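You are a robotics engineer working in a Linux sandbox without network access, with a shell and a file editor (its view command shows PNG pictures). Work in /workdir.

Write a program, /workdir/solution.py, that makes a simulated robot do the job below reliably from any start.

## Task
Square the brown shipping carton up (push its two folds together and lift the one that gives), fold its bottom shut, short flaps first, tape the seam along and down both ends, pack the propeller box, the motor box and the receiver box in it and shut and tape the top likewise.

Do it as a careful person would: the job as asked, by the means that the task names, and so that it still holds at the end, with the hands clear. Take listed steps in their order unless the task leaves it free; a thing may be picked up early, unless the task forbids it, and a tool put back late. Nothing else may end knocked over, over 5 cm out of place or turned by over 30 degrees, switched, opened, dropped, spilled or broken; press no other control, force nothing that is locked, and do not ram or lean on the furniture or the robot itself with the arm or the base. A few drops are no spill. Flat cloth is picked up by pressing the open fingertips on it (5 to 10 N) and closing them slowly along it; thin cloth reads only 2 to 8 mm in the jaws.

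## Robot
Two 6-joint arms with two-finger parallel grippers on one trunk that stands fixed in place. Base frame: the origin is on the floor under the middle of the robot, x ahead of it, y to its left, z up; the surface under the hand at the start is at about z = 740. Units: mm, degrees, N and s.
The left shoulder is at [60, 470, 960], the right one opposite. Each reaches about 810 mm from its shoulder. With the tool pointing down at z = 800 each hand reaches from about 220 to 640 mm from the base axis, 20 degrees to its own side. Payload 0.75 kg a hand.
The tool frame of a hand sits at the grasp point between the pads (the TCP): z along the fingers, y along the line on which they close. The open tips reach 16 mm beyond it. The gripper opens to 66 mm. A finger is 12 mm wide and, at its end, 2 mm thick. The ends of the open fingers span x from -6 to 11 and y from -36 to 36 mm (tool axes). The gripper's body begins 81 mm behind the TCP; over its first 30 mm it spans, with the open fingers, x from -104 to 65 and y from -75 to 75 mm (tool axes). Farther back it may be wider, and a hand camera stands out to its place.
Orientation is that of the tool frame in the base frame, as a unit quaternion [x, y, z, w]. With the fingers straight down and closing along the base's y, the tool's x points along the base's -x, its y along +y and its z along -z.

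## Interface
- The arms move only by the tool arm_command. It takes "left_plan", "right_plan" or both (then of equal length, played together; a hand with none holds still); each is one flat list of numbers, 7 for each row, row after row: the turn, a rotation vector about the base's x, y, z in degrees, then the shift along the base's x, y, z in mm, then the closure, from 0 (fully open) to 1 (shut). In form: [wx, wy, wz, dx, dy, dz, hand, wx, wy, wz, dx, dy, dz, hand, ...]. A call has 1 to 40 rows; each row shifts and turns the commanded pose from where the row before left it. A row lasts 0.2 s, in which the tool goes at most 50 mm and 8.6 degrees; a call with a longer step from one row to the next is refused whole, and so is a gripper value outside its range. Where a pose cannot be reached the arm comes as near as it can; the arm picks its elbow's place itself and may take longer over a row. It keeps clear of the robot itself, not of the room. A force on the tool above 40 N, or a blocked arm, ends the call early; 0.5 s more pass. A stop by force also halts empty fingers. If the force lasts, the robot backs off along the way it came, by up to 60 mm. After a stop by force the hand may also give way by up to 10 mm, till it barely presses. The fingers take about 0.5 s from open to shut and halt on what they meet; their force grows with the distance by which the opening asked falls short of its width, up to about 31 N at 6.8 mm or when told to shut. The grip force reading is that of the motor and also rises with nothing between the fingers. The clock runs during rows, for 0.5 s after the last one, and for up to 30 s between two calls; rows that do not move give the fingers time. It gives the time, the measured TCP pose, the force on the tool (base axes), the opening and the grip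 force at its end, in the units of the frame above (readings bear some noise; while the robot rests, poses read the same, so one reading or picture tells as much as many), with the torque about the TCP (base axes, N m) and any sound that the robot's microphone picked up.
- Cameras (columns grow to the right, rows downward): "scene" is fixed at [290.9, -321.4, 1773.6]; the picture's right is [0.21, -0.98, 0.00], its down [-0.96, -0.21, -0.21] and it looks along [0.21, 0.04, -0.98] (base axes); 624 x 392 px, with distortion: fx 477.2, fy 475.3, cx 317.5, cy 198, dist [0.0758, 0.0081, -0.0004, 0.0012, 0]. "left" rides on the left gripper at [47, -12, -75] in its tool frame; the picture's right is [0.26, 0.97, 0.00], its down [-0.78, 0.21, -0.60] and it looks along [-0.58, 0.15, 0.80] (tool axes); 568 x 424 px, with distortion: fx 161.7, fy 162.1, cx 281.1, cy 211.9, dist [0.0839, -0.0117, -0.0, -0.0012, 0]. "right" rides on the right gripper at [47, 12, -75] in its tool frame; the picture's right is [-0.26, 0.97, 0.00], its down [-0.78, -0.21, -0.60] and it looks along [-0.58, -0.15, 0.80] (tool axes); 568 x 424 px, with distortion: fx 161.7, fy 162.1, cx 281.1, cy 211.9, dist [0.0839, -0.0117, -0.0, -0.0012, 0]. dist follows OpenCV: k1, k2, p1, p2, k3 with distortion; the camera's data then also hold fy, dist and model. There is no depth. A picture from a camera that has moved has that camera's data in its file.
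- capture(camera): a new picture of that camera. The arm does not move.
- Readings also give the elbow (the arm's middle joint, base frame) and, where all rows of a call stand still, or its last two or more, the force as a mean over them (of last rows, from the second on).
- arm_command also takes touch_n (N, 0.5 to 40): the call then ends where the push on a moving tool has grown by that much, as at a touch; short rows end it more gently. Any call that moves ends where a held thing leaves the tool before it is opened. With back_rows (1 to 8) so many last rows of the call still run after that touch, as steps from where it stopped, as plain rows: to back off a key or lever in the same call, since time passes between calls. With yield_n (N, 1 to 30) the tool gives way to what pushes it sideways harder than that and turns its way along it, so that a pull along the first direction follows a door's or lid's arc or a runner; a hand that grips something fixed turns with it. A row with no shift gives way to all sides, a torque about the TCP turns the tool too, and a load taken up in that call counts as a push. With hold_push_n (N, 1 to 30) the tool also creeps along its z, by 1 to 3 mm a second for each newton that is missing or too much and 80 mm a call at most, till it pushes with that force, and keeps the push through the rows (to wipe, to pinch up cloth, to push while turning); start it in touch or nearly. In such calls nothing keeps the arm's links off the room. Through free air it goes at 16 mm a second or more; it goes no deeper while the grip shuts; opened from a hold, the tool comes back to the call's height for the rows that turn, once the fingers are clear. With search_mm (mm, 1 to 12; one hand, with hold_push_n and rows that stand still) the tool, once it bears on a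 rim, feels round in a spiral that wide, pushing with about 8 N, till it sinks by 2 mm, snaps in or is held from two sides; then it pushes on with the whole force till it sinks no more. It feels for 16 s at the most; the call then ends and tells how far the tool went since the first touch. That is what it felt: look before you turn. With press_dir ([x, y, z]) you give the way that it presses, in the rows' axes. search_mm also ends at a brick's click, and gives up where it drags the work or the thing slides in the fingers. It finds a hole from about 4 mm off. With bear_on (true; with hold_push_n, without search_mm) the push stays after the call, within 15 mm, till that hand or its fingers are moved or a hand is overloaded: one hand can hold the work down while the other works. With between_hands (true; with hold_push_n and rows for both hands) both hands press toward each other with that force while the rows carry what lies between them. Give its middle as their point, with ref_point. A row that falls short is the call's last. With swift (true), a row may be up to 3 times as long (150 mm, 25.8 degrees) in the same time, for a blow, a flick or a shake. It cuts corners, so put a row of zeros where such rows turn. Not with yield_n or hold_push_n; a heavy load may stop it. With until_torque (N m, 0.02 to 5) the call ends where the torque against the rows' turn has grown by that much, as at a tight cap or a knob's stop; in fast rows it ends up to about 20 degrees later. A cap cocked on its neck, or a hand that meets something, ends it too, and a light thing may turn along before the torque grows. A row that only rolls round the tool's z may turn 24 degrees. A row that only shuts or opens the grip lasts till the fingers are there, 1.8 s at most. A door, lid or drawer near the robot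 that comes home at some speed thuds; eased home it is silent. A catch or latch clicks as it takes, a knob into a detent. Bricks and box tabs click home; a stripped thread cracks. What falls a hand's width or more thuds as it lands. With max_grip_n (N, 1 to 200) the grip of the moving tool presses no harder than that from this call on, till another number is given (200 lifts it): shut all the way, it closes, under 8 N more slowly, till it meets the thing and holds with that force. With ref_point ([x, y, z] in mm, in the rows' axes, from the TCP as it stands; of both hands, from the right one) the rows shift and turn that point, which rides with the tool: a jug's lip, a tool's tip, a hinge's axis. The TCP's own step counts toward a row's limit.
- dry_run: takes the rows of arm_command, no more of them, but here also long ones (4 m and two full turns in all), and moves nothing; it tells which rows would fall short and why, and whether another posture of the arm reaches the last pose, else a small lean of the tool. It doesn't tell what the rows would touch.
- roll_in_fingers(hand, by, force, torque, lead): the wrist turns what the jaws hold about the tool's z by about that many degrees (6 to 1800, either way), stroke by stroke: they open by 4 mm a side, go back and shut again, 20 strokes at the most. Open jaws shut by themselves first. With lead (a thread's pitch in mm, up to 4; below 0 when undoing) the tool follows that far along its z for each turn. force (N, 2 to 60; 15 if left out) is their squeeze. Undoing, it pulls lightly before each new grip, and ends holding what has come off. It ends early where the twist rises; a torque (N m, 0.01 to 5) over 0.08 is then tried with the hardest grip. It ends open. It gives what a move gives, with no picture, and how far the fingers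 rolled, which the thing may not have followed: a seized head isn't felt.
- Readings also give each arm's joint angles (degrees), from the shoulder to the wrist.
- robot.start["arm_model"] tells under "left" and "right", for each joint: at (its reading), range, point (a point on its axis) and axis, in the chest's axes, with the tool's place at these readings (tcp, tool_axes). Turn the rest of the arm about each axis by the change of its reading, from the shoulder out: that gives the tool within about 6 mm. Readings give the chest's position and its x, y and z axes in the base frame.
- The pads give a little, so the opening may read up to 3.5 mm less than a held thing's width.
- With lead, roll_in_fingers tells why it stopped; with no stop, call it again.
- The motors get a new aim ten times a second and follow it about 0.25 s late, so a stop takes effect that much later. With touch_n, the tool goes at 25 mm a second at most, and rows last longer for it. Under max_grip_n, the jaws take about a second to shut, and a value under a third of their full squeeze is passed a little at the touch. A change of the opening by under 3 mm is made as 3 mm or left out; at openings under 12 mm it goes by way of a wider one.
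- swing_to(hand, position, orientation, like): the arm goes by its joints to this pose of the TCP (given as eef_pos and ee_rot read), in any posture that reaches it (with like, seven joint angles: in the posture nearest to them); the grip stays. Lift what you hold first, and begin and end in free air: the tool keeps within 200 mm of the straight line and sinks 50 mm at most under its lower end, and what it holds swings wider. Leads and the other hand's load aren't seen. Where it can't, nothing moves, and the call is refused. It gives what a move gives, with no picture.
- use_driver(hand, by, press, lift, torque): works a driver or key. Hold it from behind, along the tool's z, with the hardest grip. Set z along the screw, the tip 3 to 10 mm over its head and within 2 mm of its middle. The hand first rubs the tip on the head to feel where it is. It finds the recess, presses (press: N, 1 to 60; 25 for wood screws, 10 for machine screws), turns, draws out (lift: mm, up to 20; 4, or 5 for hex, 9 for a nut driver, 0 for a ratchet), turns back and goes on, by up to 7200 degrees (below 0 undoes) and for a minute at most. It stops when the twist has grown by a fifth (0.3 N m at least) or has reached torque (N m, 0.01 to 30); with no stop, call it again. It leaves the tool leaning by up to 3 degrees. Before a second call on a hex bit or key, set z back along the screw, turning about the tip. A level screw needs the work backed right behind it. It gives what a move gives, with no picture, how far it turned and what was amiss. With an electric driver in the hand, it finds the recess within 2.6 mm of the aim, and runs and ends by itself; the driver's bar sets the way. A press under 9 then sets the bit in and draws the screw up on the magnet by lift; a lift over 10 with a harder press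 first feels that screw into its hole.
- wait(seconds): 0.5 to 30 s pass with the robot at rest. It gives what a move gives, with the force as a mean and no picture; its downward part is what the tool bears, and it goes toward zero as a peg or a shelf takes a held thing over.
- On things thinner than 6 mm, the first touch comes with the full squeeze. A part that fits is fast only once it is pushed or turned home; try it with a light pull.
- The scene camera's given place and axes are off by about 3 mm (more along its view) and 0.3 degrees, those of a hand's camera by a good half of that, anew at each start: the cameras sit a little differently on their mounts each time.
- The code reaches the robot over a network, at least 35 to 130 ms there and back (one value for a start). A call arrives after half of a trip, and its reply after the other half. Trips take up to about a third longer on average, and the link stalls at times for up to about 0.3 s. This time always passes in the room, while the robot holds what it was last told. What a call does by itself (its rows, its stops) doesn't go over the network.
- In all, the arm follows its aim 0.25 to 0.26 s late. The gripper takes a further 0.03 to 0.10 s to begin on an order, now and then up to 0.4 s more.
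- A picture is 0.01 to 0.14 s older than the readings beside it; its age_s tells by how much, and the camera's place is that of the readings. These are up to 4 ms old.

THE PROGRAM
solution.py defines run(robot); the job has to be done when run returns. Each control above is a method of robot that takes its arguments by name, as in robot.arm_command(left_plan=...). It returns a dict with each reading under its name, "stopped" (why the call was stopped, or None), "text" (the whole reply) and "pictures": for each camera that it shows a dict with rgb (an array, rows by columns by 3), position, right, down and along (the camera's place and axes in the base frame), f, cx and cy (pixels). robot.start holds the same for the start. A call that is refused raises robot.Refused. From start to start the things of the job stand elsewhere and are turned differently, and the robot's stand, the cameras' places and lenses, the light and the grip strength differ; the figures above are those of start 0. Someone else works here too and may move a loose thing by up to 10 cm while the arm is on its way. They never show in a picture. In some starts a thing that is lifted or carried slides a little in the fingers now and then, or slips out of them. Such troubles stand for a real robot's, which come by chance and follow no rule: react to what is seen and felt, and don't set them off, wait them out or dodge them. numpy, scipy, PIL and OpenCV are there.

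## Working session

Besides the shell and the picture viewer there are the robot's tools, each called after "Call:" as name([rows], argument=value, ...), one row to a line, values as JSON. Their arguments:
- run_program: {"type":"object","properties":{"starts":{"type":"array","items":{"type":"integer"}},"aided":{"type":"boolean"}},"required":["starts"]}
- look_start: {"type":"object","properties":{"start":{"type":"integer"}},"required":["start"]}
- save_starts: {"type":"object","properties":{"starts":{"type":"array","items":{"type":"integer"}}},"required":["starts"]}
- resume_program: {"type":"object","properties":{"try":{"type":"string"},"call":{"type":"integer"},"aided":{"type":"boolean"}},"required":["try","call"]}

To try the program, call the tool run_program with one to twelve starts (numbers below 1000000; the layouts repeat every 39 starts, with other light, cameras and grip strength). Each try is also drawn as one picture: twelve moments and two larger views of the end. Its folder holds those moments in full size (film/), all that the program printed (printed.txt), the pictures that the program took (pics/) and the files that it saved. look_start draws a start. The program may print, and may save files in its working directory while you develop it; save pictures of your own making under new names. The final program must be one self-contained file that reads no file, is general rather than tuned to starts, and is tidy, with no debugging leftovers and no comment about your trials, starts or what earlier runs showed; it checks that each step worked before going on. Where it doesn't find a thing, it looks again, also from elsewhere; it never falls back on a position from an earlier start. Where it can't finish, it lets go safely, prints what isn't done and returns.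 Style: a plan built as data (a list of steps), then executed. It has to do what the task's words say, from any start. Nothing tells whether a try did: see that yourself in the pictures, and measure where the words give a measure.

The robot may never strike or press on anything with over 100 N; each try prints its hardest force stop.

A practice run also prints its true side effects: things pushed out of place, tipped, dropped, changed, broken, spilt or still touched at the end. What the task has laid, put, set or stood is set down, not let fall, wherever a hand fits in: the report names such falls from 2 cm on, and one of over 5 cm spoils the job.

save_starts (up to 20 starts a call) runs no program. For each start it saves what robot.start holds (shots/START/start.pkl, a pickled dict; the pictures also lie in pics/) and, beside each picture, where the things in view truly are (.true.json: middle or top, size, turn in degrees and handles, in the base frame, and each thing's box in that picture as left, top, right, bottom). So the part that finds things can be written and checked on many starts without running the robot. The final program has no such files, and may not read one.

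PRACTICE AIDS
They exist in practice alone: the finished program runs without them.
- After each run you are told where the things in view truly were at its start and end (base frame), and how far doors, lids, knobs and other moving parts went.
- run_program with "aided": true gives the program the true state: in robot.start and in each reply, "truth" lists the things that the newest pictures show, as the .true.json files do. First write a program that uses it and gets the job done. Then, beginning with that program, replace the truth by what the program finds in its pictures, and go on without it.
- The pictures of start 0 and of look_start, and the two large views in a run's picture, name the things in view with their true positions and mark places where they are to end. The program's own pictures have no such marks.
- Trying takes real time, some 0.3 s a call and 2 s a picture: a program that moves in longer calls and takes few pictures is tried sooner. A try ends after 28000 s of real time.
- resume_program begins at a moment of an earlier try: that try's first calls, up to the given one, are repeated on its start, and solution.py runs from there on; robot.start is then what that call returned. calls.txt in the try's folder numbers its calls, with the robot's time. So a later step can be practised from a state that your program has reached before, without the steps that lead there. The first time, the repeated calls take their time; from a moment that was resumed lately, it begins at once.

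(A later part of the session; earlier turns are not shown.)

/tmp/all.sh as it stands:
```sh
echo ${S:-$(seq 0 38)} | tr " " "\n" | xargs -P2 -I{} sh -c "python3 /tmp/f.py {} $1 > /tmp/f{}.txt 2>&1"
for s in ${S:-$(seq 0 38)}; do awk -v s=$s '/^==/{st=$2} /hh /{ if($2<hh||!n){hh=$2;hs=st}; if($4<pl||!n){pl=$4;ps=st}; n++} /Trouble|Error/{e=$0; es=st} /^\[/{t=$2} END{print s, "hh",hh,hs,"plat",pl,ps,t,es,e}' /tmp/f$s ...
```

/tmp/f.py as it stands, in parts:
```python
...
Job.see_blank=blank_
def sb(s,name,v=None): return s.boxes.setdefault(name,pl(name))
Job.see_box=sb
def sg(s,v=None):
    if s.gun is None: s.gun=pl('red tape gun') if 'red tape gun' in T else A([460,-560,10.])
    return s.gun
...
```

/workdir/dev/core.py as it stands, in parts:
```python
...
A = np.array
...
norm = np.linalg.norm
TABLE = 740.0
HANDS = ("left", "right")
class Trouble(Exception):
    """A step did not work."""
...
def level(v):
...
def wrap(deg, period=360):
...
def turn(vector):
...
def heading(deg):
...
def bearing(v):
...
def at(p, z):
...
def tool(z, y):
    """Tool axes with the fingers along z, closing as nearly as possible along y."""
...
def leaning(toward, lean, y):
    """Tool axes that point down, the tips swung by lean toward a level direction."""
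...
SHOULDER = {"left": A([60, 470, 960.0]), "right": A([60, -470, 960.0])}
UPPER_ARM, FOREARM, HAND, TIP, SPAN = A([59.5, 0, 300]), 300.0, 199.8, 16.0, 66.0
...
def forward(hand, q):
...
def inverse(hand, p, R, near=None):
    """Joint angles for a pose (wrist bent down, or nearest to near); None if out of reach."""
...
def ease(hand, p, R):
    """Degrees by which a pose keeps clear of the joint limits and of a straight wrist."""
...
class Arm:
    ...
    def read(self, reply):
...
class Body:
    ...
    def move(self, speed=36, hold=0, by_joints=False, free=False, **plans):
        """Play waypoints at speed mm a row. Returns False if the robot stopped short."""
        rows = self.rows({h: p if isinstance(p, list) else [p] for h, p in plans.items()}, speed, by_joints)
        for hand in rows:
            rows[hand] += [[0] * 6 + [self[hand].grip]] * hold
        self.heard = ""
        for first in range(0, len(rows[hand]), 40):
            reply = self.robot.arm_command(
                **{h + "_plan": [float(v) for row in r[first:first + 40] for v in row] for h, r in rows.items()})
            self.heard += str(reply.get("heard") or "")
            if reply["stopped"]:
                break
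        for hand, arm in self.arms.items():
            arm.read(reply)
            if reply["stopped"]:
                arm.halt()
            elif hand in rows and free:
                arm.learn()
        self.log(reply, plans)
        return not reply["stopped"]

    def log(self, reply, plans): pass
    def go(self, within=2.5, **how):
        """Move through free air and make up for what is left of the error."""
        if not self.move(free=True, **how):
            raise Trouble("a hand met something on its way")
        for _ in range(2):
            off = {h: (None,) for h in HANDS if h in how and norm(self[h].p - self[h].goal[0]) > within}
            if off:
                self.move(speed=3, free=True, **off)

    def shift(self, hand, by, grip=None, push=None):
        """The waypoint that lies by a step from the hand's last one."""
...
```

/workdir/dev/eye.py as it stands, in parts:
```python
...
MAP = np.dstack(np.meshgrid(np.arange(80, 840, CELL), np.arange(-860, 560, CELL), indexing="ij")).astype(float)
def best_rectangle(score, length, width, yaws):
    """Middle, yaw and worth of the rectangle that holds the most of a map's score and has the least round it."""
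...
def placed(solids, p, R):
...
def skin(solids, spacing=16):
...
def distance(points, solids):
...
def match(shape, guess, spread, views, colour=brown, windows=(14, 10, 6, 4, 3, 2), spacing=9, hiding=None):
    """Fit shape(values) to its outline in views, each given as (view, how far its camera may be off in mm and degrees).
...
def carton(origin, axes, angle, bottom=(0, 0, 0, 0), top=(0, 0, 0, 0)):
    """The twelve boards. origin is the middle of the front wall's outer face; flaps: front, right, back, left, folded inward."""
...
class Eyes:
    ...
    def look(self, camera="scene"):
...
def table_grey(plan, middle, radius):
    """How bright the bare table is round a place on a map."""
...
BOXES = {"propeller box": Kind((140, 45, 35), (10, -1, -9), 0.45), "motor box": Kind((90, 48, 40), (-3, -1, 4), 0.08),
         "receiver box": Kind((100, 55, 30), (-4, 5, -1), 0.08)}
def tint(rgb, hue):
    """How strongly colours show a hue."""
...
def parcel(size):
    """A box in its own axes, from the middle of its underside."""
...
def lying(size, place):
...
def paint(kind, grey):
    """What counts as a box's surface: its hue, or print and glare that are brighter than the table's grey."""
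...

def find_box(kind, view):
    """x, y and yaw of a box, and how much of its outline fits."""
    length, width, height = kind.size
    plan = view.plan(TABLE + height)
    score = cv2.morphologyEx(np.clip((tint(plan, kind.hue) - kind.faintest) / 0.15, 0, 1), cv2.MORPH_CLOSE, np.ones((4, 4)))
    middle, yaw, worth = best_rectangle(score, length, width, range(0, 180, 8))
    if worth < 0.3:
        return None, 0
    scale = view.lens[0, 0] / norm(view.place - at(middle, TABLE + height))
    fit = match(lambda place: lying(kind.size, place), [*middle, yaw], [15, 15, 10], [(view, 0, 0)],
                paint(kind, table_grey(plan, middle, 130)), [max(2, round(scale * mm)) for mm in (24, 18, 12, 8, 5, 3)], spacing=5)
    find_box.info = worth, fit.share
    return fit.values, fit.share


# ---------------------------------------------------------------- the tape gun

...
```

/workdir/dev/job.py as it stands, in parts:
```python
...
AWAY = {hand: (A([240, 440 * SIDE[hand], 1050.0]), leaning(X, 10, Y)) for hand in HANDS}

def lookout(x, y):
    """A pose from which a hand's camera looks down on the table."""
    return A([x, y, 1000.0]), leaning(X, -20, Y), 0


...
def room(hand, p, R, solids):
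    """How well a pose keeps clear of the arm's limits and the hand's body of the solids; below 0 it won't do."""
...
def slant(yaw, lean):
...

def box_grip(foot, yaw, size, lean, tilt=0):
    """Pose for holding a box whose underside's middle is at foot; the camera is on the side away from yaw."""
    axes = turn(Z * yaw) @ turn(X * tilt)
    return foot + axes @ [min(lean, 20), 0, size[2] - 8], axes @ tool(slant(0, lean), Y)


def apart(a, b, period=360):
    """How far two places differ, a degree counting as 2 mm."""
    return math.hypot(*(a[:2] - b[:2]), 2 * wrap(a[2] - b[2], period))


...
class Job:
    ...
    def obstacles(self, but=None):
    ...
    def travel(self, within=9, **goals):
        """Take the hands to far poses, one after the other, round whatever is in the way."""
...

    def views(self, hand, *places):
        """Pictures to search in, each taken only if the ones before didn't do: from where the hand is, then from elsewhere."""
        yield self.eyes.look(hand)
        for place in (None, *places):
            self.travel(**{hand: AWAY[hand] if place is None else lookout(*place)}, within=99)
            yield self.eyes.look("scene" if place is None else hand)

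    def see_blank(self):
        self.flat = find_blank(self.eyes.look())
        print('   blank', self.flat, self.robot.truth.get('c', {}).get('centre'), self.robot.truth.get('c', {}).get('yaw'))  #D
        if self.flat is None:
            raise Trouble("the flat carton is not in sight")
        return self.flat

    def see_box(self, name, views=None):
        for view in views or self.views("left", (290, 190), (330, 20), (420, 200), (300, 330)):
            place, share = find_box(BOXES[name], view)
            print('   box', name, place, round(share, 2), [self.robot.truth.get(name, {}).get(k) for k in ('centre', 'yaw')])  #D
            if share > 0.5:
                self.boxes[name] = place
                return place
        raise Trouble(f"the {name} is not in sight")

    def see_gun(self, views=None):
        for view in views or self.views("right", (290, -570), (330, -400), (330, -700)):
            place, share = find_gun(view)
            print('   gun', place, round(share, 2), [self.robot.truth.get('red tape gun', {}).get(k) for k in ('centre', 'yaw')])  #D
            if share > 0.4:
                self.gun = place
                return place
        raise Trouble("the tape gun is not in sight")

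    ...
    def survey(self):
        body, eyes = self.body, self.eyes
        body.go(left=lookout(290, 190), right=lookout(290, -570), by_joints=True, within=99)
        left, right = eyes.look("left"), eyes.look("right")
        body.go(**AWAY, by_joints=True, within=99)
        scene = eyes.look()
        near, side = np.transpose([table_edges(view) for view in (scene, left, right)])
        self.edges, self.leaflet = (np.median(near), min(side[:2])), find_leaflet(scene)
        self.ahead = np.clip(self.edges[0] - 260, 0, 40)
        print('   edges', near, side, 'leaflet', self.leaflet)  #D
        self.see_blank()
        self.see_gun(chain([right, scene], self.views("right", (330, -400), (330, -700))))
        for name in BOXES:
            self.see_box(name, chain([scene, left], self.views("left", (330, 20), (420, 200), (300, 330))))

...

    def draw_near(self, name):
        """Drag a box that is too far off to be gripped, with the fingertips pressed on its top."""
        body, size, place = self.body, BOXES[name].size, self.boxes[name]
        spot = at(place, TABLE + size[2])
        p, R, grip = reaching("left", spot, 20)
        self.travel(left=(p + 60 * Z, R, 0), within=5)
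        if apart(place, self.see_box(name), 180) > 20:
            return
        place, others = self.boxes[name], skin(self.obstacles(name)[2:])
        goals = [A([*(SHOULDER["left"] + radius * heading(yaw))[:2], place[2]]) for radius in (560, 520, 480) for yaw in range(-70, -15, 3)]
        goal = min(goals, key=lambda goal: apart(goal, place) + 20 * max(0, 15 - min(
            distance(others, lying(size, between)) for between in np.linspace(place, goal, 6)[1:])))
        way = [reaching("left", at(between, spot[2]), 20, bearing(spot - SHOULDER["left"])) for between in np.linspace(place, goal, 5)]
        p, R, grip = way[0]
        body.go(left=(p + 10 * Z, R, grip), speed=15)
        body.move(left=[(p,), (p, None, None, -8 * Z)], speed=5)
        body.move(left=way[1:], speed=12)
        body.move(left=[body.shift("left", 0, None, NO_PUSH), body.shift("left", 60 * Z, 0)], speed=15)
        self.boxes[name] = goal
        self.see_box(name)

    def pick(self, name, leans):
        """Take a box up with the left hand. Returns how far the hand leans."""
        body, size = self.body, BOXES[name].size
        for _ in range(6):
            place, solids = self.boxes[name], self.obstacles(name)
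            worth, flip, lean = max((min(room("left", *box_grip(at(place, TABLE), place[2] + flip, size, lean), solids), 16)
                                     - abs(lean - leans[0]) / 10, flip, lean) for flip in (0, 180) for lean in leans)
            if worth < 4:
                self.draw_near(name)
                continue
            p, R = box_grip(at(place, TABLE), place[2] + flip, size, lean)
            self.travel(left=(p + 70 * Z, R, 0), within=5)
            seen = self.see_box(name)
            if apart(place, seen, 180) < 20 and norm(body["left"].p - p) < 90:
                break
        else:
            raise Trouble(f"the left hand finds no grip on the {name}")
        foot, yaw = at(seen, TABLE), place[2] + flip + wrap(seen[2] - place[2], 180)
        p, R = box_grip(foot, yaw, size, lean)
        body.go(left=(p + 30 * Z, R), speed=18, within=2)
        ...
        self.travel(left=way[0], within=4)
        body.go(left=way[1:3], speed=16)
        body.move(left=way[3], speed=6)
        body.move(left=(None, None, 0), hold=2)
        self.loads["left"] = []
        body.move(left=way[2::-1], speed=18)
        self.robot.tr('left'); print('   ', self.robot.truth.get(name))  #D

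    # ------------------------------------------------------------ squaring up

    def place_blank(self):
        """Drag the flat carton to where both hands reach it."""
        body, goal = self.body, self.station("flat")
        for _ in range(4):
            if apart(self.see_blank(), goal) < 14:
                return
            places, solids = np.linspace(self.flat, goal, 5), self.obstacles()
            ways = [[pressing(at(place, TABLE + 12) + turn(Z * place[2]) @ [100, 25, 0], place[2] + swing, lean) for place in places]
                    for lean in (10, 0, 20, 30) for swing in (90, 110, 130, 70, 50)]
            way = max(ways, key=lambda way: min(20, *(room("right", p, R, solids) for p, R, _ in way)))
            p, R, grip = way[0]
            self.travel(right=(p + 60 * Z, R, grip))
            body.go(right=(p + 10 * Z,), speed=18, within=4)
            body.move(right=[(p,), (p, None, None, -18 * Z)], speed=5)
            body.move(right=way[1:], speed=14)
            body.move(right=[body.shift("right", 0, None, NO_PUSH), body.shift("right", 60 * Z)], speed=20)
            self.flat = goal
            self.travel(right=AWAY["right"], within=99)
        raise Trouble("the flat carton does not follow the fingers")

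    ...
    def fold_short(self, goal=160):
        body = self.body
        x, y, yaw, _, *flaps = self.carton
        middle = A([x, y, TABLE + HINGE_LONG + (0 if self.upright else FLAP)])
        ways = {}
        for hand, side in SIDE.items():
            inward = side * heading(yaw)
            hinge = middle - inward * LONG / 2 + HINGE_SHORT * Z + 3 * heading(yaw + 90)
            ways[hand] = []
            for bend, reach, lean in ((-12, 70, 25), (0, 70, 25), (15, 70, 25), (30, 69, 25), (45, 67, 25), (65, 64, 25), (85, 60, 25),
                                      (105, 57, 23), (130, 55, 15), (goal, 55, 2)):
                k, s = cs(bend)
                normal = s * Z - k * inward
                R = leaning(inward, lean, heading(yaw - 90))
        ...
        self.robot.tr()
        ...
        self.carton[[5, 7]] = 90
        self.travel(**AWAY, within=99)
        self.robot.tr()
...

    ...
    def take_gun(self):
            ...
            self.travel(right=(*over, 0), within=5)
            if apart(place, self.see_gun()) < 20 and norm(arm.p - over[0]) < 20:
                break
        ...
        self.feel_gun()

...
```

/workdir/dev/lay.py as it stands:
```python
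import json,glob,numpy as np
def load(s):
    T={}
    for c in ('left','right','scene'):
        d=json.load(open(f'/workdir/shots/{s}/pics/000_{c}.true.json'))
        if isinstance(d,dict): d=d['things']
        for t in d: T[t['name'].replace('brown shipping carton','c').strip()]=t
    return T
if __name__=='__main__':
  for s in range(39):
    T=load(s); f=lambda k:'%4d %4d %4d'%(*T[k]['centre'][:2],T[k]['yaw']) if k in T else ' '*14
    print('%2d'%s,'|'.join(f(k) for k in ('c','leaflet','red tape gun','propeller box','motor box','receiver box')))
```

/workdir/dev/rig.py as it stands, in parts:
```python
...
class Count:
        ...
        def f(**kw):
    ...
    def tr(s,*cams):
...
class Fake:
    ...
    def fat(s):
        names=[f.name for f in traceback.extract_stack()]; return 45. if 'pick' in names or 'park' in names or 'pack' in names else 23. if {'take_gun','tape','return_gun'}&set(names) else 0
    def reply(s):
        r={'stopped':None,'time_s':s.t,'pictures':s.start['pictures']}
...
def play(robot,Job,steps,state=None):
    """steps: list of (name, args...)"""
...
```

```bash
cd /workdir; cp dev/job.py dev/job_069.py; cat > /tmp/ed1.py <<'E'
import re
p='/workdir/dev/job.py'; s=open(p).read()
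a=s.index('def box_grip('); b=s.index('def apart(')
s=s[:a]+'''def box_grip(foot, yaw, size, lean, along):
    """Pose for holding a box whose underside's middle is at foot; the camera is on the side away from yaw."""
    axes = turn(Z * yaw)
    return foot + axes @ [along, 0, size[2] - 8], axes @ tool(slant(0, lean), Y)


def drags(hand, size, place):
    """Ways to draw a box toward the left shoulder, by its end or from behind: pose, closure, pull, and how sure it is."""
    foot = at(place, TABLE)
    home, out = bearing(SHOULDER["left"] - foot), level(foot - SHOULDER[hand])
    for yaw, lean in product((place[2], place[2] + 180), (20, 30, 40, 50)):
        for swing in (0, 25, 50):
            yield *box_grip(foot, yaw, size, lean, 22 - size[0] / 2), 0, 110 * heading(home + swing), 3
        R, normal = leaning(out, lean, np.cross(Z, out)), heading(yaw + 90)
        beyond = size[1] / 2 + 14 + 13 * (R[:, 2] @ normal) / -R[2, 2]
        for along in (-30, -15, 0, 15, 30):
            tips = foot + along * heading(yaw) + beyond * normal + (size[2] - 13) * Z
            yield tips - R @ [3.5, 0, TIP], R, 0.9, -85 * normal, -abs(along) / 10


# The boxes go across the middle of the carton, two below and one on top, so that the short flaps can swing past them.
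# For each: the hand's lean and how far from the box's middle it holds, then the box's way (along, across, up).
PACKING = {"receiver box": ((10, 30), [(-10, -20, 205), (-25, -25, 50), (-25, -25, 7)]),
           "propeller box": ((25, 46), [(12, 0, 205), (33, 3, 60), (33, 7, 12), (24.5, 7, 8)]),
           "motor box": ((15, 20), [(4, -10, 205), (4, -10, 65), (4, -10, 41)])}
PLAIN_GRIPS = [(10, 0), (0, 0), (20, 0), (30, 0), (30, -20)]


'''+s[b:]
a=s.index('    def draw_near('); b=s.index('    # ------------------------------------------------------------ squaring up')
s=s[:a]+'''    def draw_near(self, name):
        """Drag a box that lies too far off to be lifted."""
        body, size, place = self.body, BOXES[name].size, self.boxes[name]
        solids = self.obstacles(name)
        others, options = skin(solids[2:]), []
        for hand in HANDS:
            for p, R, grip, pull, sure in drags(hand, size, place):
                gain = norm(at(place, 960) - SHOULDER["left"]) - norm(at(place, 960) + pull - SHOULDER["left"])
                free = min(10, *(room(hand, p + share * pull, R, solids) for share in (0, 0.5, 1)))
                if gain > 30 and free > 1:
                    crowded = max(0, 15 - distance(others, lying(size, place + pull)))
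                    options.append((free + sure + gain / 15 - crowded, hand, p, R, grip, pull))
        if not options:
            raise Trouble(f"the {name} is out of reach")
        _, hand, p, R, grip, pull = max(options, key=lambda option: option[0])
        print('   drag', hand, _, grip, pull, inverse(hand, p, R))  #D
        self.travel(**{hand: (p + 60 * Z, R, 0)}, within=5)
        seen = self.see_box(name, hand)
        if apart(place, seen, 180) < 20 and norm(body[hand].p - p) < 80:
            p = p + at(seen - place, 0)
            body.go(**{hand: (p + 28 * Z, R, grip)}, speed=15, within=2)
            body.go(**{hand: (p,)}, speed=8, within=4)
            body.move(**{hand: (None, None, grip or 1)}, hold=2)
            body.move(**{hand: (p + pull,)}, speed=12)
            body.move(**{hand: (p + (0.9 if grip else 1) * pull, None, grip)}, hold=2)
            body.move(**{hand: body.shift(hand, 60 * Z)}, speed=15)
            self.boxes[name] = seen + pull
            self.travel(**{hand: AWAY[hand]}, within=99)
            self.see_box(name, None)

    def grip_for(self, name, grips):
        """The best of these grips that the left hand can get on a box as it lies: yaw, lean and where along it. Or None."""
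        place, size, solids = self.boxes[name], BOXES[name].size, self.obstacles(name)
        worth, *grip = max((min(room("left", *box_grip(at(place, TABLE), yaw, size, *grip), solids), 14) - rank, yaw, *grip)
                           for yaw in (place[2], place[2] + 180) for rank, grip in enumerate(grips))
        return grip if worth > 3 else None

    def pick(self, name, grips):
        """Take a box up with the left hand. Returns the hand's lean and where along the box it holds."""
        body, size = self.body, BOXES[name].size
        for _ in range(8):
            place, choice = self.boxes[name], self.grip_for(name, grips)
            if choice is None:
                (self.park if self.grip_for(name, PLAIN_GRIPS) else self.draw_near)(name)
                continue
            yaw, *grip = choice
            p, R = box_grip(at(place, TABLE), yaw, size, *grip)
            self.travel(left=(p + 70 * Z, R, 0), within=5)
            seen = self.see_box(name, "left")
            if apart(place, seen, 180) < 20 and norm(body["left"].p - p) < 90:
                break
        else:
            raise Trouble(f"the left hand finds no grip on the {name}")
        foot, yaw = at(seen, TABLE), yaw + wrap(seen[2] - place[2], 180)
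        p, R = box_grip(foot, yaw, size, *grip)
        body.go(left=(p + 30 * Z, R), speed=18, within=2)
        body.go(left=(p,), speed=10, within=99)
        if body["left"].p[2] > p[2] + 9:
            raise Trouble(f"the fingers came down on the {name}")
        body.move(left=(None, None, 1), hold=2)
        if abs(body["left"].width - size[1]) > 6:
            raise Trouble(f"the fingers missed the {name}")
        self.loads["left"] = [placed(parcel(size), R.T @ (foot - p), R.T @ turn(Z * yaw))]
        del self.boxes[name]
        body.move(left=(p + 70 * Z,), speed=18)
        return grip

    def release(self, name):
        """Let go of a box that has been set down, and lift the hand off it."""
        body = self.body
        if body["left"].width < BOXES[name].size[1] - 6:
            raise Trouble(f"the {name} is no longer in the fingers")
        body.move(left=(None, None, 0), hold=2)
        self.loads["left"] = []
        body.move(left=body.shift("left", 70 * Z), speed=18)

    def park(self, name):
        """Set a box down at the table's left end, clear of the work."""
        body, size = self.body, BOXES[name].size
        grip = self.pick(name, PLAIN_GRIPS)
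        (near, side), solids = self.edges, self.obstacles()
        row, others = min(side - 40, 290), skin(solids[2:])
        places = [A([x, y, 0]) for x in np.arange(max(near + 10, 235) + size[0] / 2, 640, 6) for y in np.arange(row, side - 39, 10)]
        for place in sorted(places, key=lambda place: place[0] + 4 * place[1]):
            poses = [box_grip(at(place, TABLE), 0, size, *way) for way in (grip, PACKING[name][0])]
            if distance(others, lying(np.add(size, (24, 50, 0)), place)) > 2 and min(room("left", *pose, solids) for pose in poses) > 6:
                break
        else:
            raise Trouble(f"there is no room for the {name}")
        p, R = poses[0]
        self.travel(left=(p + 65 * Z, R), within=5)
        body.go(left=(p + 14 * Z,), speed=16, within=4)
        body.move(left=(p,), speed=5)
        self.boxes[name] = place
        self.release(name)

    def clear_table(self):
        for name in sorted(self.boxes, key=lambda name: norm(at(self.boxes[name], 960) - SHOULDER["left"])):
            self.park(name)
        self.travel(left=AWAY["left"], within=99)

    def pack(self, name):
        body, (grip, way) = self.body, PACKING[name]
        self.pick(name, [grip])
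        yaw = self.carton[2]
        way = [box_grip(at(self.carton, TABLE) + turn(Z * yaw) @ step, yaw + 90, BOXES[name].size, *grip) for step in way]
        self.travel(left=way[0], within=4)
        body.go(left=way[1], speed=16, within=2)
        body.move(left=way[2:], speed=5)
        if norm(body["left"].p - way[-1][0]) > 10:
            raise Trouble(f"the {name} does not go down into the carton")
        self.release(name)
        body.move(left=way[0], speed=20)
        self.robot.tr('left'); print('   ', self.robot.truth.get(name))  #D

'''+s[b:]
a=s.index('    def see_box('); b=s.index('    def see_gun(')
s=s[:a]+'''    def see_box(self, name, hand, *first):
        for view in chain(first, self.views(hand, "left", BOX_LOOKOUTS)):
            place, share = find_box(BOXES[name], view, self.boxes.get(name))
            print('   box', name, place, round(share, 2), [self.robot.truth.get(name, {}).get(k) for k in ('centre', 'yaw')])  #D
            if share > 0.5:
                self.boxes[name] = place
                return place
        raise Trouble(f"the {name} is not in sight")

'''+s[b:]
a=s.index('    def views('); b=s.index('    def see_blank(')
s=s[:a]+'''    def views(self, first, hand, places):
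        """Pictures to search in, each taken only if the ones before didn't do: from where a hand is, then from elsewhere."""
        if first:
            yield self.eyes.look(first)
        self.travel(**{h: AWAY[h] for h in HANDS if norm(self.body[h].p - AWAY[h][0]) > 60 and h in (first, hand)}, within=99)
        yield self.eyes.look()
        for place in places:
            self.travel(**{hand: lookout(*place)}, within=99)
            yield self.eyes.look(hand)

'''+s[b:]
s=s.replace('''    def see_gun(self, views=None):
        for view in views or self.views("right", (290, -570), (330, -400), (330, -700)):''','''    def see_gun(self, hand, *first):
        for view in chain(first, self.views(hand, "right", GUN_LOOKOUTS)):''')
s=s.replace('''self.see_gun(chain([right, scene], self.views("right", (330, -400), (330, -700))))''','self.see_gun(None, right, scene)')
s=s.replace('''self.see_box(name, chain([scene, left], self.views("left", (330, 20), (420, 200), (300, 330))))''','self.see_box(name, None, scene, left)')
s=s.replace('self.see_gun())','self.see_gun("right"))')
s=s.replace('''body.go(left=lookout(290, 190), right=lookout(290, -570)''','''body.go(left=lookout(*BOX_LOOKOUTS[0]), right=lookout(*GUN_LOOKOUTS[0])''')
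s=s.replace('''

def lookout(x, y):''','''BOX_LOOKOUTS, GUN_LOOKOUTS = [(290, 190), (400, 220), (270, 90), (300, 330)], [(290, -570), (330, -400), (330, -700)]


def lookout(x, y):''',1)
open(p,'w').write(s)

p='/workdir/dev/eye.py'; s=open(p).read()
a=s.index('def find_box('); b=s.index('# ---------------------------------------------------------------- the tape gun')
s=s[:a]+'''def find_box(kind, view, last):
    """x, y and yaw of a box, and how much of its outline fits. It is sought first round where it was last."""
    length, width, height = kind.size
    plan = view.plan(TABLE + height)
    score = cv2.morphologyEx(np.clip((tint(plan, kind.hue) - kind.faintest) / 0.15, 0, 1), cv2.MORPH_CLOSE, np.ones((4, 4)))
    regions = [] if last is None else [norm(MAP - last[:2], axis=2) < length / 2 + 130]
    for region in regions + [MAP[..., 1] > -350]:
        middle, yaw, worth = best_rectangle(score * region, length, width, range(0, 180, 8))
        if worth > 0.3:
            scale = view.lens[0, 0] / norm(view.place - at(middle, TABLE + height))
            fit = match(lambda place: lying(kind.size, place), [*middle, yaw], [15, 15, 10], [(view, 0, 0)],
                        paint(kind, table_grey(plan, middle, 130)), [max(2, round(scale * mm)) for mm in (24, 18, 12, 8, 5, 3)], spacing=5)
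            if fit.share > 0.5:
                return fit.values, fit.share
    return None, 0


'''+s[b:]
open(p,'w').write(s)

p='/workdir/dev/core.py'; s=open(p).read()
s=s.replace('''"""Play waypoints at speed mm a row. Returns False if the robot stopped short."""''','''"""Play waypoints at speed mm a row."""''')
s=s.replace('''        return not reply["stopped"]
''','''        if reply["stopped"]:
            raise Trouble(reply["stopped"])
''')
s=s.replace('''        if not self.move(free=True, **how):
            raise Trouble("a hand met something on its way")
''','''        self.move(free=True, **how)
''')
open(p,'w').write(s)
E
python3 /tmp/ed1.py; sed -i 's/def sb(s,name,v=None)/def sb(s,name,*v)/; s/def sg(s,v=None)/def sg(s,*v)/' /tmp/f.py
python3 - <<'E'
p='/workdir/dev/rig.py'; s=open(p).read()
s=s.replace("return 45. if 'pick' in names or 'park' in names or 'pack' in names else","""return s.boxw() if 'pick' in names or 'park' in names or 'pack' in names else""")
s=s.replace("    def reply(s):","""    def boxw(s):
        import eye; f=sys._getframe()
        while 'name' not in f.f_locals or f.f_locals['name'] not in eye.BOXES: f=f.f_back
        return eye.BOXES[f.f_locals['name']].size[1]-2.
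    def reply(s):""")
open(p,'w').write(s)
E
cat > solution.py <<'E'
import sys; sys.path.insert(0,'/workdir/dev')
from tp import *
S,T="short flaps","seam"
steps=['calibrate','survey','clear_table','place_blank','catch_flap','pull_open','push_folds','fold_short',('slide',T),'fold_long','take_gun','tape','return_gun',(away,'left'),
 'turn_over','spread_flaps',('pack','receiver box'),('pack','propeller box'),('pack','motor box'),(away,'left'),('slide',S),'fold_short',('slide',T),'fold_long','take_gun','tape','return_gun',(away,'left')]
def run(robot):
    play(robot,Job,steps)
E
python3 -c "
import sys; sys.path.insert(0,'dev')
from job import *
for h,L in (('left',BOX_LOOKOUTS),('right',GUN_LOOKOUTS)): print([round(ease(h,*lookout(*p)[:2])) for p in L])"
time S="0 1 4 13 16 18 19 23 26 27 29 30 36 37 38" bash /tmp/all.sh 3; grep drag /tmp/f{0,1,4,13,16,18,19,23,26,27,29,30,36,37,38}.txt
```

```text
[32, 23, 29, 32]
[32, 31, 30]
0 hh 60 clear_table plat 66 clear_table 131s] clear_table core.Trouble: there is no room for the receiver box
1 hh 234 calibrate plat 27 clear_table 87s]  
4 hh 176 calibrate plat 52 clear_table 90s]  
13 hh 137 calibrate plat 71 clear_table 105s]  
16 hh 149 calibrate plat 82 calibrate 66s] clear_table core.Trouble: the receiver box is out of reach
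18 hh 76 clear_table plat 27 clear_table 108s]  
19 hh 206 calibrate plat 54 calibrate 79s] clear_table core.Trouble: the receiver box is out of reach
23 hh 113 clear_table plat 54 clear_table 105s]  
26 hh 127 calibrate plat 42 clear_table 75s]  
27 hh 159 calibrate plat 64 calibrate 69s] clear_table core.Trouble: the receiver box is out of reach
29 hh 140 calibrate plat 75 clear_table 109s]  
30 hh 240 calibrate plat 27 clear_table 107s]  
36 hh 81 clear_table plat 71 clear_table 121s]  
37 hh 129 calibrate plat 58 clear_table 105s]  
38 hh 137 clear_table plat 54 clear_table 123s]  
/tmp/f0.txt:   drag right 20.333333333333332 0 [-65.2  88.6   0. ] [ 53.2  43.   83.7 -15.3  36.3  38.1]
/tmp/f0.txt:   drag right 20.333333333333332 0 [-78.2  77.4   0. ] [39.4 55.5 63.6  3.5 31.  -6.1]
/tmp/f0.txt:   drag right 19.91673912543126 0 [-78.2  77.4   0. ] [51.  55.5 63.7 -7.7 31.3 13.6]
/tmp/f13.txt:   drag left 14.318352638156318 0 [-108.5   18.3    0. ] [-21.8  65.2  50.8 -58.4  49.9  92.3]
/tmp/f18.txt:   drag right 18.679810380908886 0 [-82.8  72.4   0. ] [ 45.7  60.5  57.5  23.8  24.9 -33.7]
/tmp/f23.txt:   drag right 19.54951535449904 0 [-81.1  74.3   0. ] [ 39.1  60.8  56.9  39.2  33.5 -60.6]
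/tmp/f29.txt:   drag left 17.808585482903567 0 [-108.5   18.     0. ] [-38.2  60.4  57.8  26.2  25.5 -37.3]
/tmp/f30.txt:   drag left 7.36494638919189 0.9 [-53.5  66.1  -0. ] [-38.2  64.1  48.    1.7  27.9  -2.5]
/tmp/f36.txt:   drag right 19.508664978157412 0 [-105.    32.8    0. ] [ 54.3  59.7  57.  -34.6  31.3  52.1]
/tmp/f36.txt:   drag left 15.70309060508059 0 [-101.9  -41.5    0. ] [-15.   61.6  54.1 -45.2  50.3  83.5]
/tmp/f37.txt:   drag left 15.634318207782417 0.9 [-71.3  46.3  -0. ] [-38.2  58.4  55.3  -0.4  36.3   0.8]
/tmp/f38.txt:   drag right 20.333333333333332 0 [-69.   85.7   0. ] [ 38.7  45.5  79.8  19.7  40.9 -53.7]
/tmp/f38.txt:   drag left 18.32163916022485 0 [-79.2  76.4   0. ] [-38.1  62.   59.8 -60.2  20.9  74.4]
real	0m18.404s
user	0m34.025s
sys	0m1.279s
```

```bash
cd /workdir; cat > /tmp/far2.py <<'E'
import sys; sys.path.insert(0,'/workdir/dev')
from job import *
import lay
np.set_printoptions(precision=0,suppress=True)
for n in (0,16,19,27,30):
    T=lay.load(n); t=T['receiver box']; size=BOXES['receiver box'].size; place=A([*t['centre'][:2],t['yaw']],float); out=[]
    for p,R,g,pull,sure in drags('left',size,place):
        gain=norm(at(place,960)-SHOULDER['left'])-norm(at(place,960)+pull-SHOULDER['left'])
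        if g and gain>30: out.append((round(norm(p-HAND*R[:,2]-SHOULDER['left'])),sure,round(math.degrees(math.acos(-R[2,2]))),round(gain),inverse('left',p,R)))
    print(n,sorted(out,key=lambda o:o[0])[:3])
for q3 in (20,25,30,35,40,45,50): print(q3,norm(forward('left',A([0,0,q3,0,0,0.]))[0]-HAND*forward('left',A([0,0,q3,0,0,0.]))[1][:,2]-SHOULDER['left']))
E
python3 /tmp/far2.py; tail -12 /tmp/f0.txt | cut -c1-200; grep -h edges /tmp/f0.txt
```

```text
0 [(619, 0.0, 50, 85, None), (619, -1.5, 50, 85, None), (619, -3.0, 50, 85, None)]
16 [(576, -3.0, 50, 75, array([-32.,  67.,  47., -14.,  16.,  17.])), (582, -1.5, 50, 75, array([-33.,  69.,  44., -10.,  18.,  12.])), (588, 0.0, 50, 75, array([-35.,  71.,  39.,  -6.,  20.,   7.]))]
19 [(582, -3.0, 50, 79, array([-40.,  69.,  44.,  12.,  18., -14.])), (586, -1.5, 50, 79, array([-38.,  70.,  41.,   8.,  19., -10.])), (591, 0.0, 50, 79, array([-37.,  72.,  37.,   4.,  21.,  -5.]))]
27 [(568, -3.0, 50, 79, array([-25.,  65.,  52., -16.,  14.,  18.])), (572, -1.5, 50, 79, array([-27.,  66.,  50., -10.,  15.,  12.])), (576, 0.0, 50, 79, array([-28.,  67.,  47.,  -5.,  16.,   6.]))]
30 [(549, -3.0, 50, 82, array([-41.,  60.,  61.,  23.,   9., -25.])), (552, -1.5, 50, 82, array([-40.,  61.,  60.,  14.,   9., -16.])), (555, 0.0, 50, 82, array([-38.,  62.,  59.,   7.,  10.,  -7.]))]
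20 604.0654276303105
25 601.4674751062937
30 597.7247047606439
35 592.8442432458553
40 586.8353835848903
45 579.7095675439023
50 571.480363934689
[71 131s]  L p[417 117 832] e[0 0 0] r[0 0 0] F[0 0 0] w53
Traceback (most recent call last):
  File "/workdir/dev/rig.py", line 94, in play
    try: getattr(job,st[0])(*st[1:]) if isinstance(st[0],str) else st[0](job,*st[1:])
         ~~~~~~~~~~~~~~~~~~^^^^^^^^^
  File "/workdir/dev/job.py", line 396, in clear_table
    self.park(name)
    ~~~~~~~~~^^^^^^
  File "/workdir/dev/job.py", line 386, in park
    raise Trouble(f"there is no room for the {name}")
core.Trouble: there is no room for the receiver box

   edges [292. 292. 292.] [304. 304. 304.] leaflet [ 686. -364.  -89.]
```

```bash
cd /workdir; cat > /tmp/ed2.py <<'E'
p='/workdir/dev/job.py'; s=open(p).read()
a=s.index('def drags('); b=s.index('# The boxes go across')
s=s[:a]+'''def drags(hand, size, place):
    """Ways to draw a box toward the left shoulder, by its end or from behind: first and last pose, closure, pull, merit."""
    foot = at(place, TABLE)
    home, out = bearing(SHOULDER["left"] - foot), level(foot - SHOULDER[hand])
    for yaw, lean in product((place[2], place[2] + 180), (20, 30, 40, 45, 50)):
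        p, R = box_grip(foot, yaw, size, lean, 22 - size[0] / 2)
        for swing, length in product((0, 25, 50), (60, 110)):
            pull = length * heading(home + swing)
            yield (p, R), (p + pull, R), 0, pull, 3
        R, end = (leaning(out, angle, np.cross(Z, out)) for angle in (lean, lean - 18))
        normal = heading(yaw + 90)
        beyond, pull = size[1] / 2 + 15 + 8 * (R[:, 2] @ normal) / -R[2, 2], -85 * normal
        for along in (-34, -17, 0, 17, 34):
            tips = foot + along * heading(yaw) + beyond * normal + (size[2] - 8) * Z
            yield (tips - R @ [3.5, 0, TIP], R), (tips + pull - 6 * Z - end @ [3.5, 0, TIP], end), 0.9, pull, -abs(along) / 10


'''+s[b:]
a=s.index('    def draw_near('); b=s.index('    def grip_for(')
s=s[:a]+'''    def draw_near(self, name):
        """Drag a box that lies too far off to be lifted."""
        body, size, place = self.body, BOXES[name].size, self.boxes[name]
        solids, away = self.obstacles(name), at(place, 960) - SHOULDER["left"]
        others, options = skin(solids[2:]), []
        for hand in HANDS:
            for first, last, grip, pull, merit in drags(hand, size, place):
                gain, free = norm(away) - norm(away + pull), min(room(hand, *first, solids), room(hand, *last, solids), 10)
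                if gain > 30 and free > 1:
                    crowded = max(0, 15 - distance(others, lying(size, place + pull)))
                    options.append((free + merit + gain / 15 - crowded, hand, first, last, grip, pull))
        if not options:
            raise Trouble(f"the {name} is out of reach")
        _, hand, (p, R), (end, end_axes), grip, pull = max(options, key=lambda option: option[0])
        print('   drag', hand, _, grip, pull, inverse(hand, p, R), inverse(hand, end, end_axes))  #D
        self.travel(**{hand: (p + 60 * Z, R, 0)}, within=5)
        seen = self.see_box(name, hand)
        if apart(place, seen, 180) < 20 and norm(body[hand].p - p) < 80:
            off = at(seen - place, 0)
            body.go(**{hand: (p + off + 28 * Z, R, grip)}, speed=15, within=2)
            body.go(**{hand: (p + off,)}, speed=8, within=4)
            body.move(**{hand: (None, None, grip or 1)}, hold=2)
            body.move(**{hand: (end + off, end_axes)}, speed=12)
            body.move(**{hand: body.shift(hand, -0.1 * pull if grip else 0, grip)}, hold=2)
            body.move(**{hand: body.shift(hand, 60 * Z)}, speed=15)
            self.boxes[name] = seen + pull
            self.see_box(name, None)

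'''+s[b:]
s=s.replace('''        self.travel(**{h: AWAY[h] for h in HANDS if norm(self.body[h].p - AWAY[h][0]) > 60 and h in (first, hand)}, within=99)
''','''        self.withdraw(*(h for h in HANDS if not self.loads[h] and not self.body[h].push.any()))
''')
s=s.replace('''    def views(self''','''    def withdraw(self, *hands):
        """Take hands out of the way and out of the scene camera's view."""
        self.travel(**{hand: AWAY[hand] for hand in hands if norm(self.body[hand].p - AWAY[hand][0]) > 40}, within=99)

    def views(self''')
s=s.replace('self.travel(left=AWAY["left"], within=99)','self.withdraw("left")').replace('self.travel(right=AWAY["right"], within=99)','self.withdraw("right")').replace('self.travel(**AWAY, within=99)','self.withdraw(*HANDS)')
s=s.replace('''        row, others = min(side - 40, 290), skin(solids[2:])
        places = [A([x, y, 0]) for x in np.arange(max(near + 10, 235) + size[0] / 2, 640, 6) for y in np.arange(row, side - 39, 10)]
        for place in sorted(places, key=lambda place: place[0] + 4 * place[1]):''','''        start, row, others = max(near + 10, 235), min(side - 40, 290), skin(solids[2:])
        places = [A([x, y, 0]) for x in np.arange(start + size[0] / 2, 640, 5) for y in np.arange(row, side - 39, 10)]
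        for place in sorted(places, key=lambda place: abs(place[0] - start - SLOTS[name]) + 2 * place[1]):''')
s=s.replace('''PLAIN_GRIPS =''','''SLOTS = {"receiver box": 50, "motor box": 160, "propeller box": 290}
PLAIN_GRIPS =''')
open(p,'w').write(s)
E
python3 /tmp/ed2.py; time bash /tmp/all.sh 3 | grep -i "trouble\|error"; grep drag /tmp/f{0,16,19,27,30}.txt
```

```text
0 hh 136 clear_table plat 68 calibrate 56s] clear_table core.Trouble: the left hand finds no free way
4 hh 176 calibrate plat 70 calibrate 78s] clear_table core.Trouble: there is no room for the motor box
5 hh 234 calibrate plat 67 clear_table 73s] clear_table core.Trouble: there is no room for the receiver box
8 hh 214 calibrate plat 43 clear_table 77s] clear_table core.Trouble: there is no room for the receiver box
12 hh 198 calibrate plat 55 clear_table 82s] clear_table core.Trouble: there is no room for the receiver box
18 hh 94 clear_table plat 53 clear_table 84s] clear_table core.Trouble: the left hand finds no free way
20 hh 220 calibrate plat 72 calibrate 78s] clear_table core.Trouble: there is no room for the receiver box
23 hh 128 clear_table plat 89 calibrate 81s] clear_table core.Trouble: the left hand finds no free way
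26 hh 127 calibrate plat 42 clear_table 63s] clear_table core.Trouble: there is no room for the receiver box
27 hh 159 calibrate plat 64 calibrate 89s] clear_table core.Trouble: there is no room for the receiver box
28 hh 120 calibrate plat 50 clear_table 80s] clear_table core.Trouble: there is no room for the receiver box
31 hh 156 calibrate plat 74 calibrate 73s] clear_table core.Trouble: there is no room for the receiver box
33 hh 142 calibrate plat 65 calibrate 73s] clear_table core.Trouble: there is no room for the receiver box
35 hh 172 calibrate plat 63 clear_table 79s] clear_table core.Trouble: there is no room for the receiver box
36 hh 81 clear_table plat 71 clear_table 57s] clear_table core.Trouble: the left hand finds no free way
37 hh 129 calibrate plat 94 calibrate 86s] clear_table core.Trouble: there is no room for the receiver box
38 hh 124 clear_table plat 71 calibrate 62s] clear_table core.Trouble: the left hand finds no free way
/tmp/f0.txt:   drag right 20.333333333333332 0 [-65.2  88.6   0. ] [ 53.2  43.   83.7 -15.3  36.3  38.1] [ 64.6  50.3  68.9 -17.2  46.3  48.9]
/tmp/f16.txt:   drag left 6.731994123506965 0.9 [-83.7  14.8  -0. ] [-31.6  64.8  50.9 -16.3  15.   19.2] [-35.4  54.3  64.7  -1.7  29.    2.8]
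/tmp/f19.txt:   drag left 5.661897656229478 0.9 [-47.5  70.5  -0. ] [-38.5  67.9  44.5   8.5  17.8 -10.3] [-35.5  56.1  61.1   0.4  30.8  -0.7]
/tmp/f19.txt:   drag left 15.075155526530871 0 [-93.   58.7   0. ] [-43.9  64.7  44.7  32.   67.3 -89.7] [ -46.6   43.6   88.6   40.    50.1 -107.5]
/tmp/f27.txt:   drag left 9.98289365413591 0.9 [-83.7  14.8  -0. ] [-28.2  65.3  49.9  -5.3  14.8   6.3] [-31.2  54.3  64.8   1.3  28.9  -2.2]
/tmp/f30.txt:   drag left 14.589452263496579 0.9 [-53.5  66.1  -0. ] [-38.2  60.9  56.3   2.9  17.9  -3.6] [-36.   51.4  68.9  -0.8  32.8   1.5]
real	0m51.647s
user	1m36.438s
sys	0m2.972s
```

```bash
cd /workdir; python3 - <<'E'
p='/workdir/dev/job.py'; s=open(p).read()
s=s.replace('abs(place[0] - start - SLOTS[name]) + 2 * place[1]','place[0] + 4 * place[1]')
s=s.replace('''SLOTS = {"receiver box": 50, "motor box": 160, "propeller box": 290}
''','')
s=s.replace('((10, 30), [(-10, -20, 205), (-25, -25, 50), (-25, -25, 7)])','((14, 31), [(-10, -20, 205), (-25, -24, 50), (-25, -24, 7)])')
s=s.replace('for pose in poses) > 6:','for pose in poses) > 4:')
s=s.replace('''            self.boxes[name] = seen + pull
''','''            self.boxes[name] = seen + pull
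            self.withdraw(hand)
''')
open(p,'w').write(s)
E
time bash /tmp/all.sh 3 | grep -i "trouble\|error"; S="9 31" bash /tmp/all.sh
```

```text
9 hh 11 pull_open plat 6 return_gun 690s]  
31 hh 11 pull_open plat 22 catch_flap 689s]  
real	0m38.707s
user	1m13.104s
sys	0m2.817s
```

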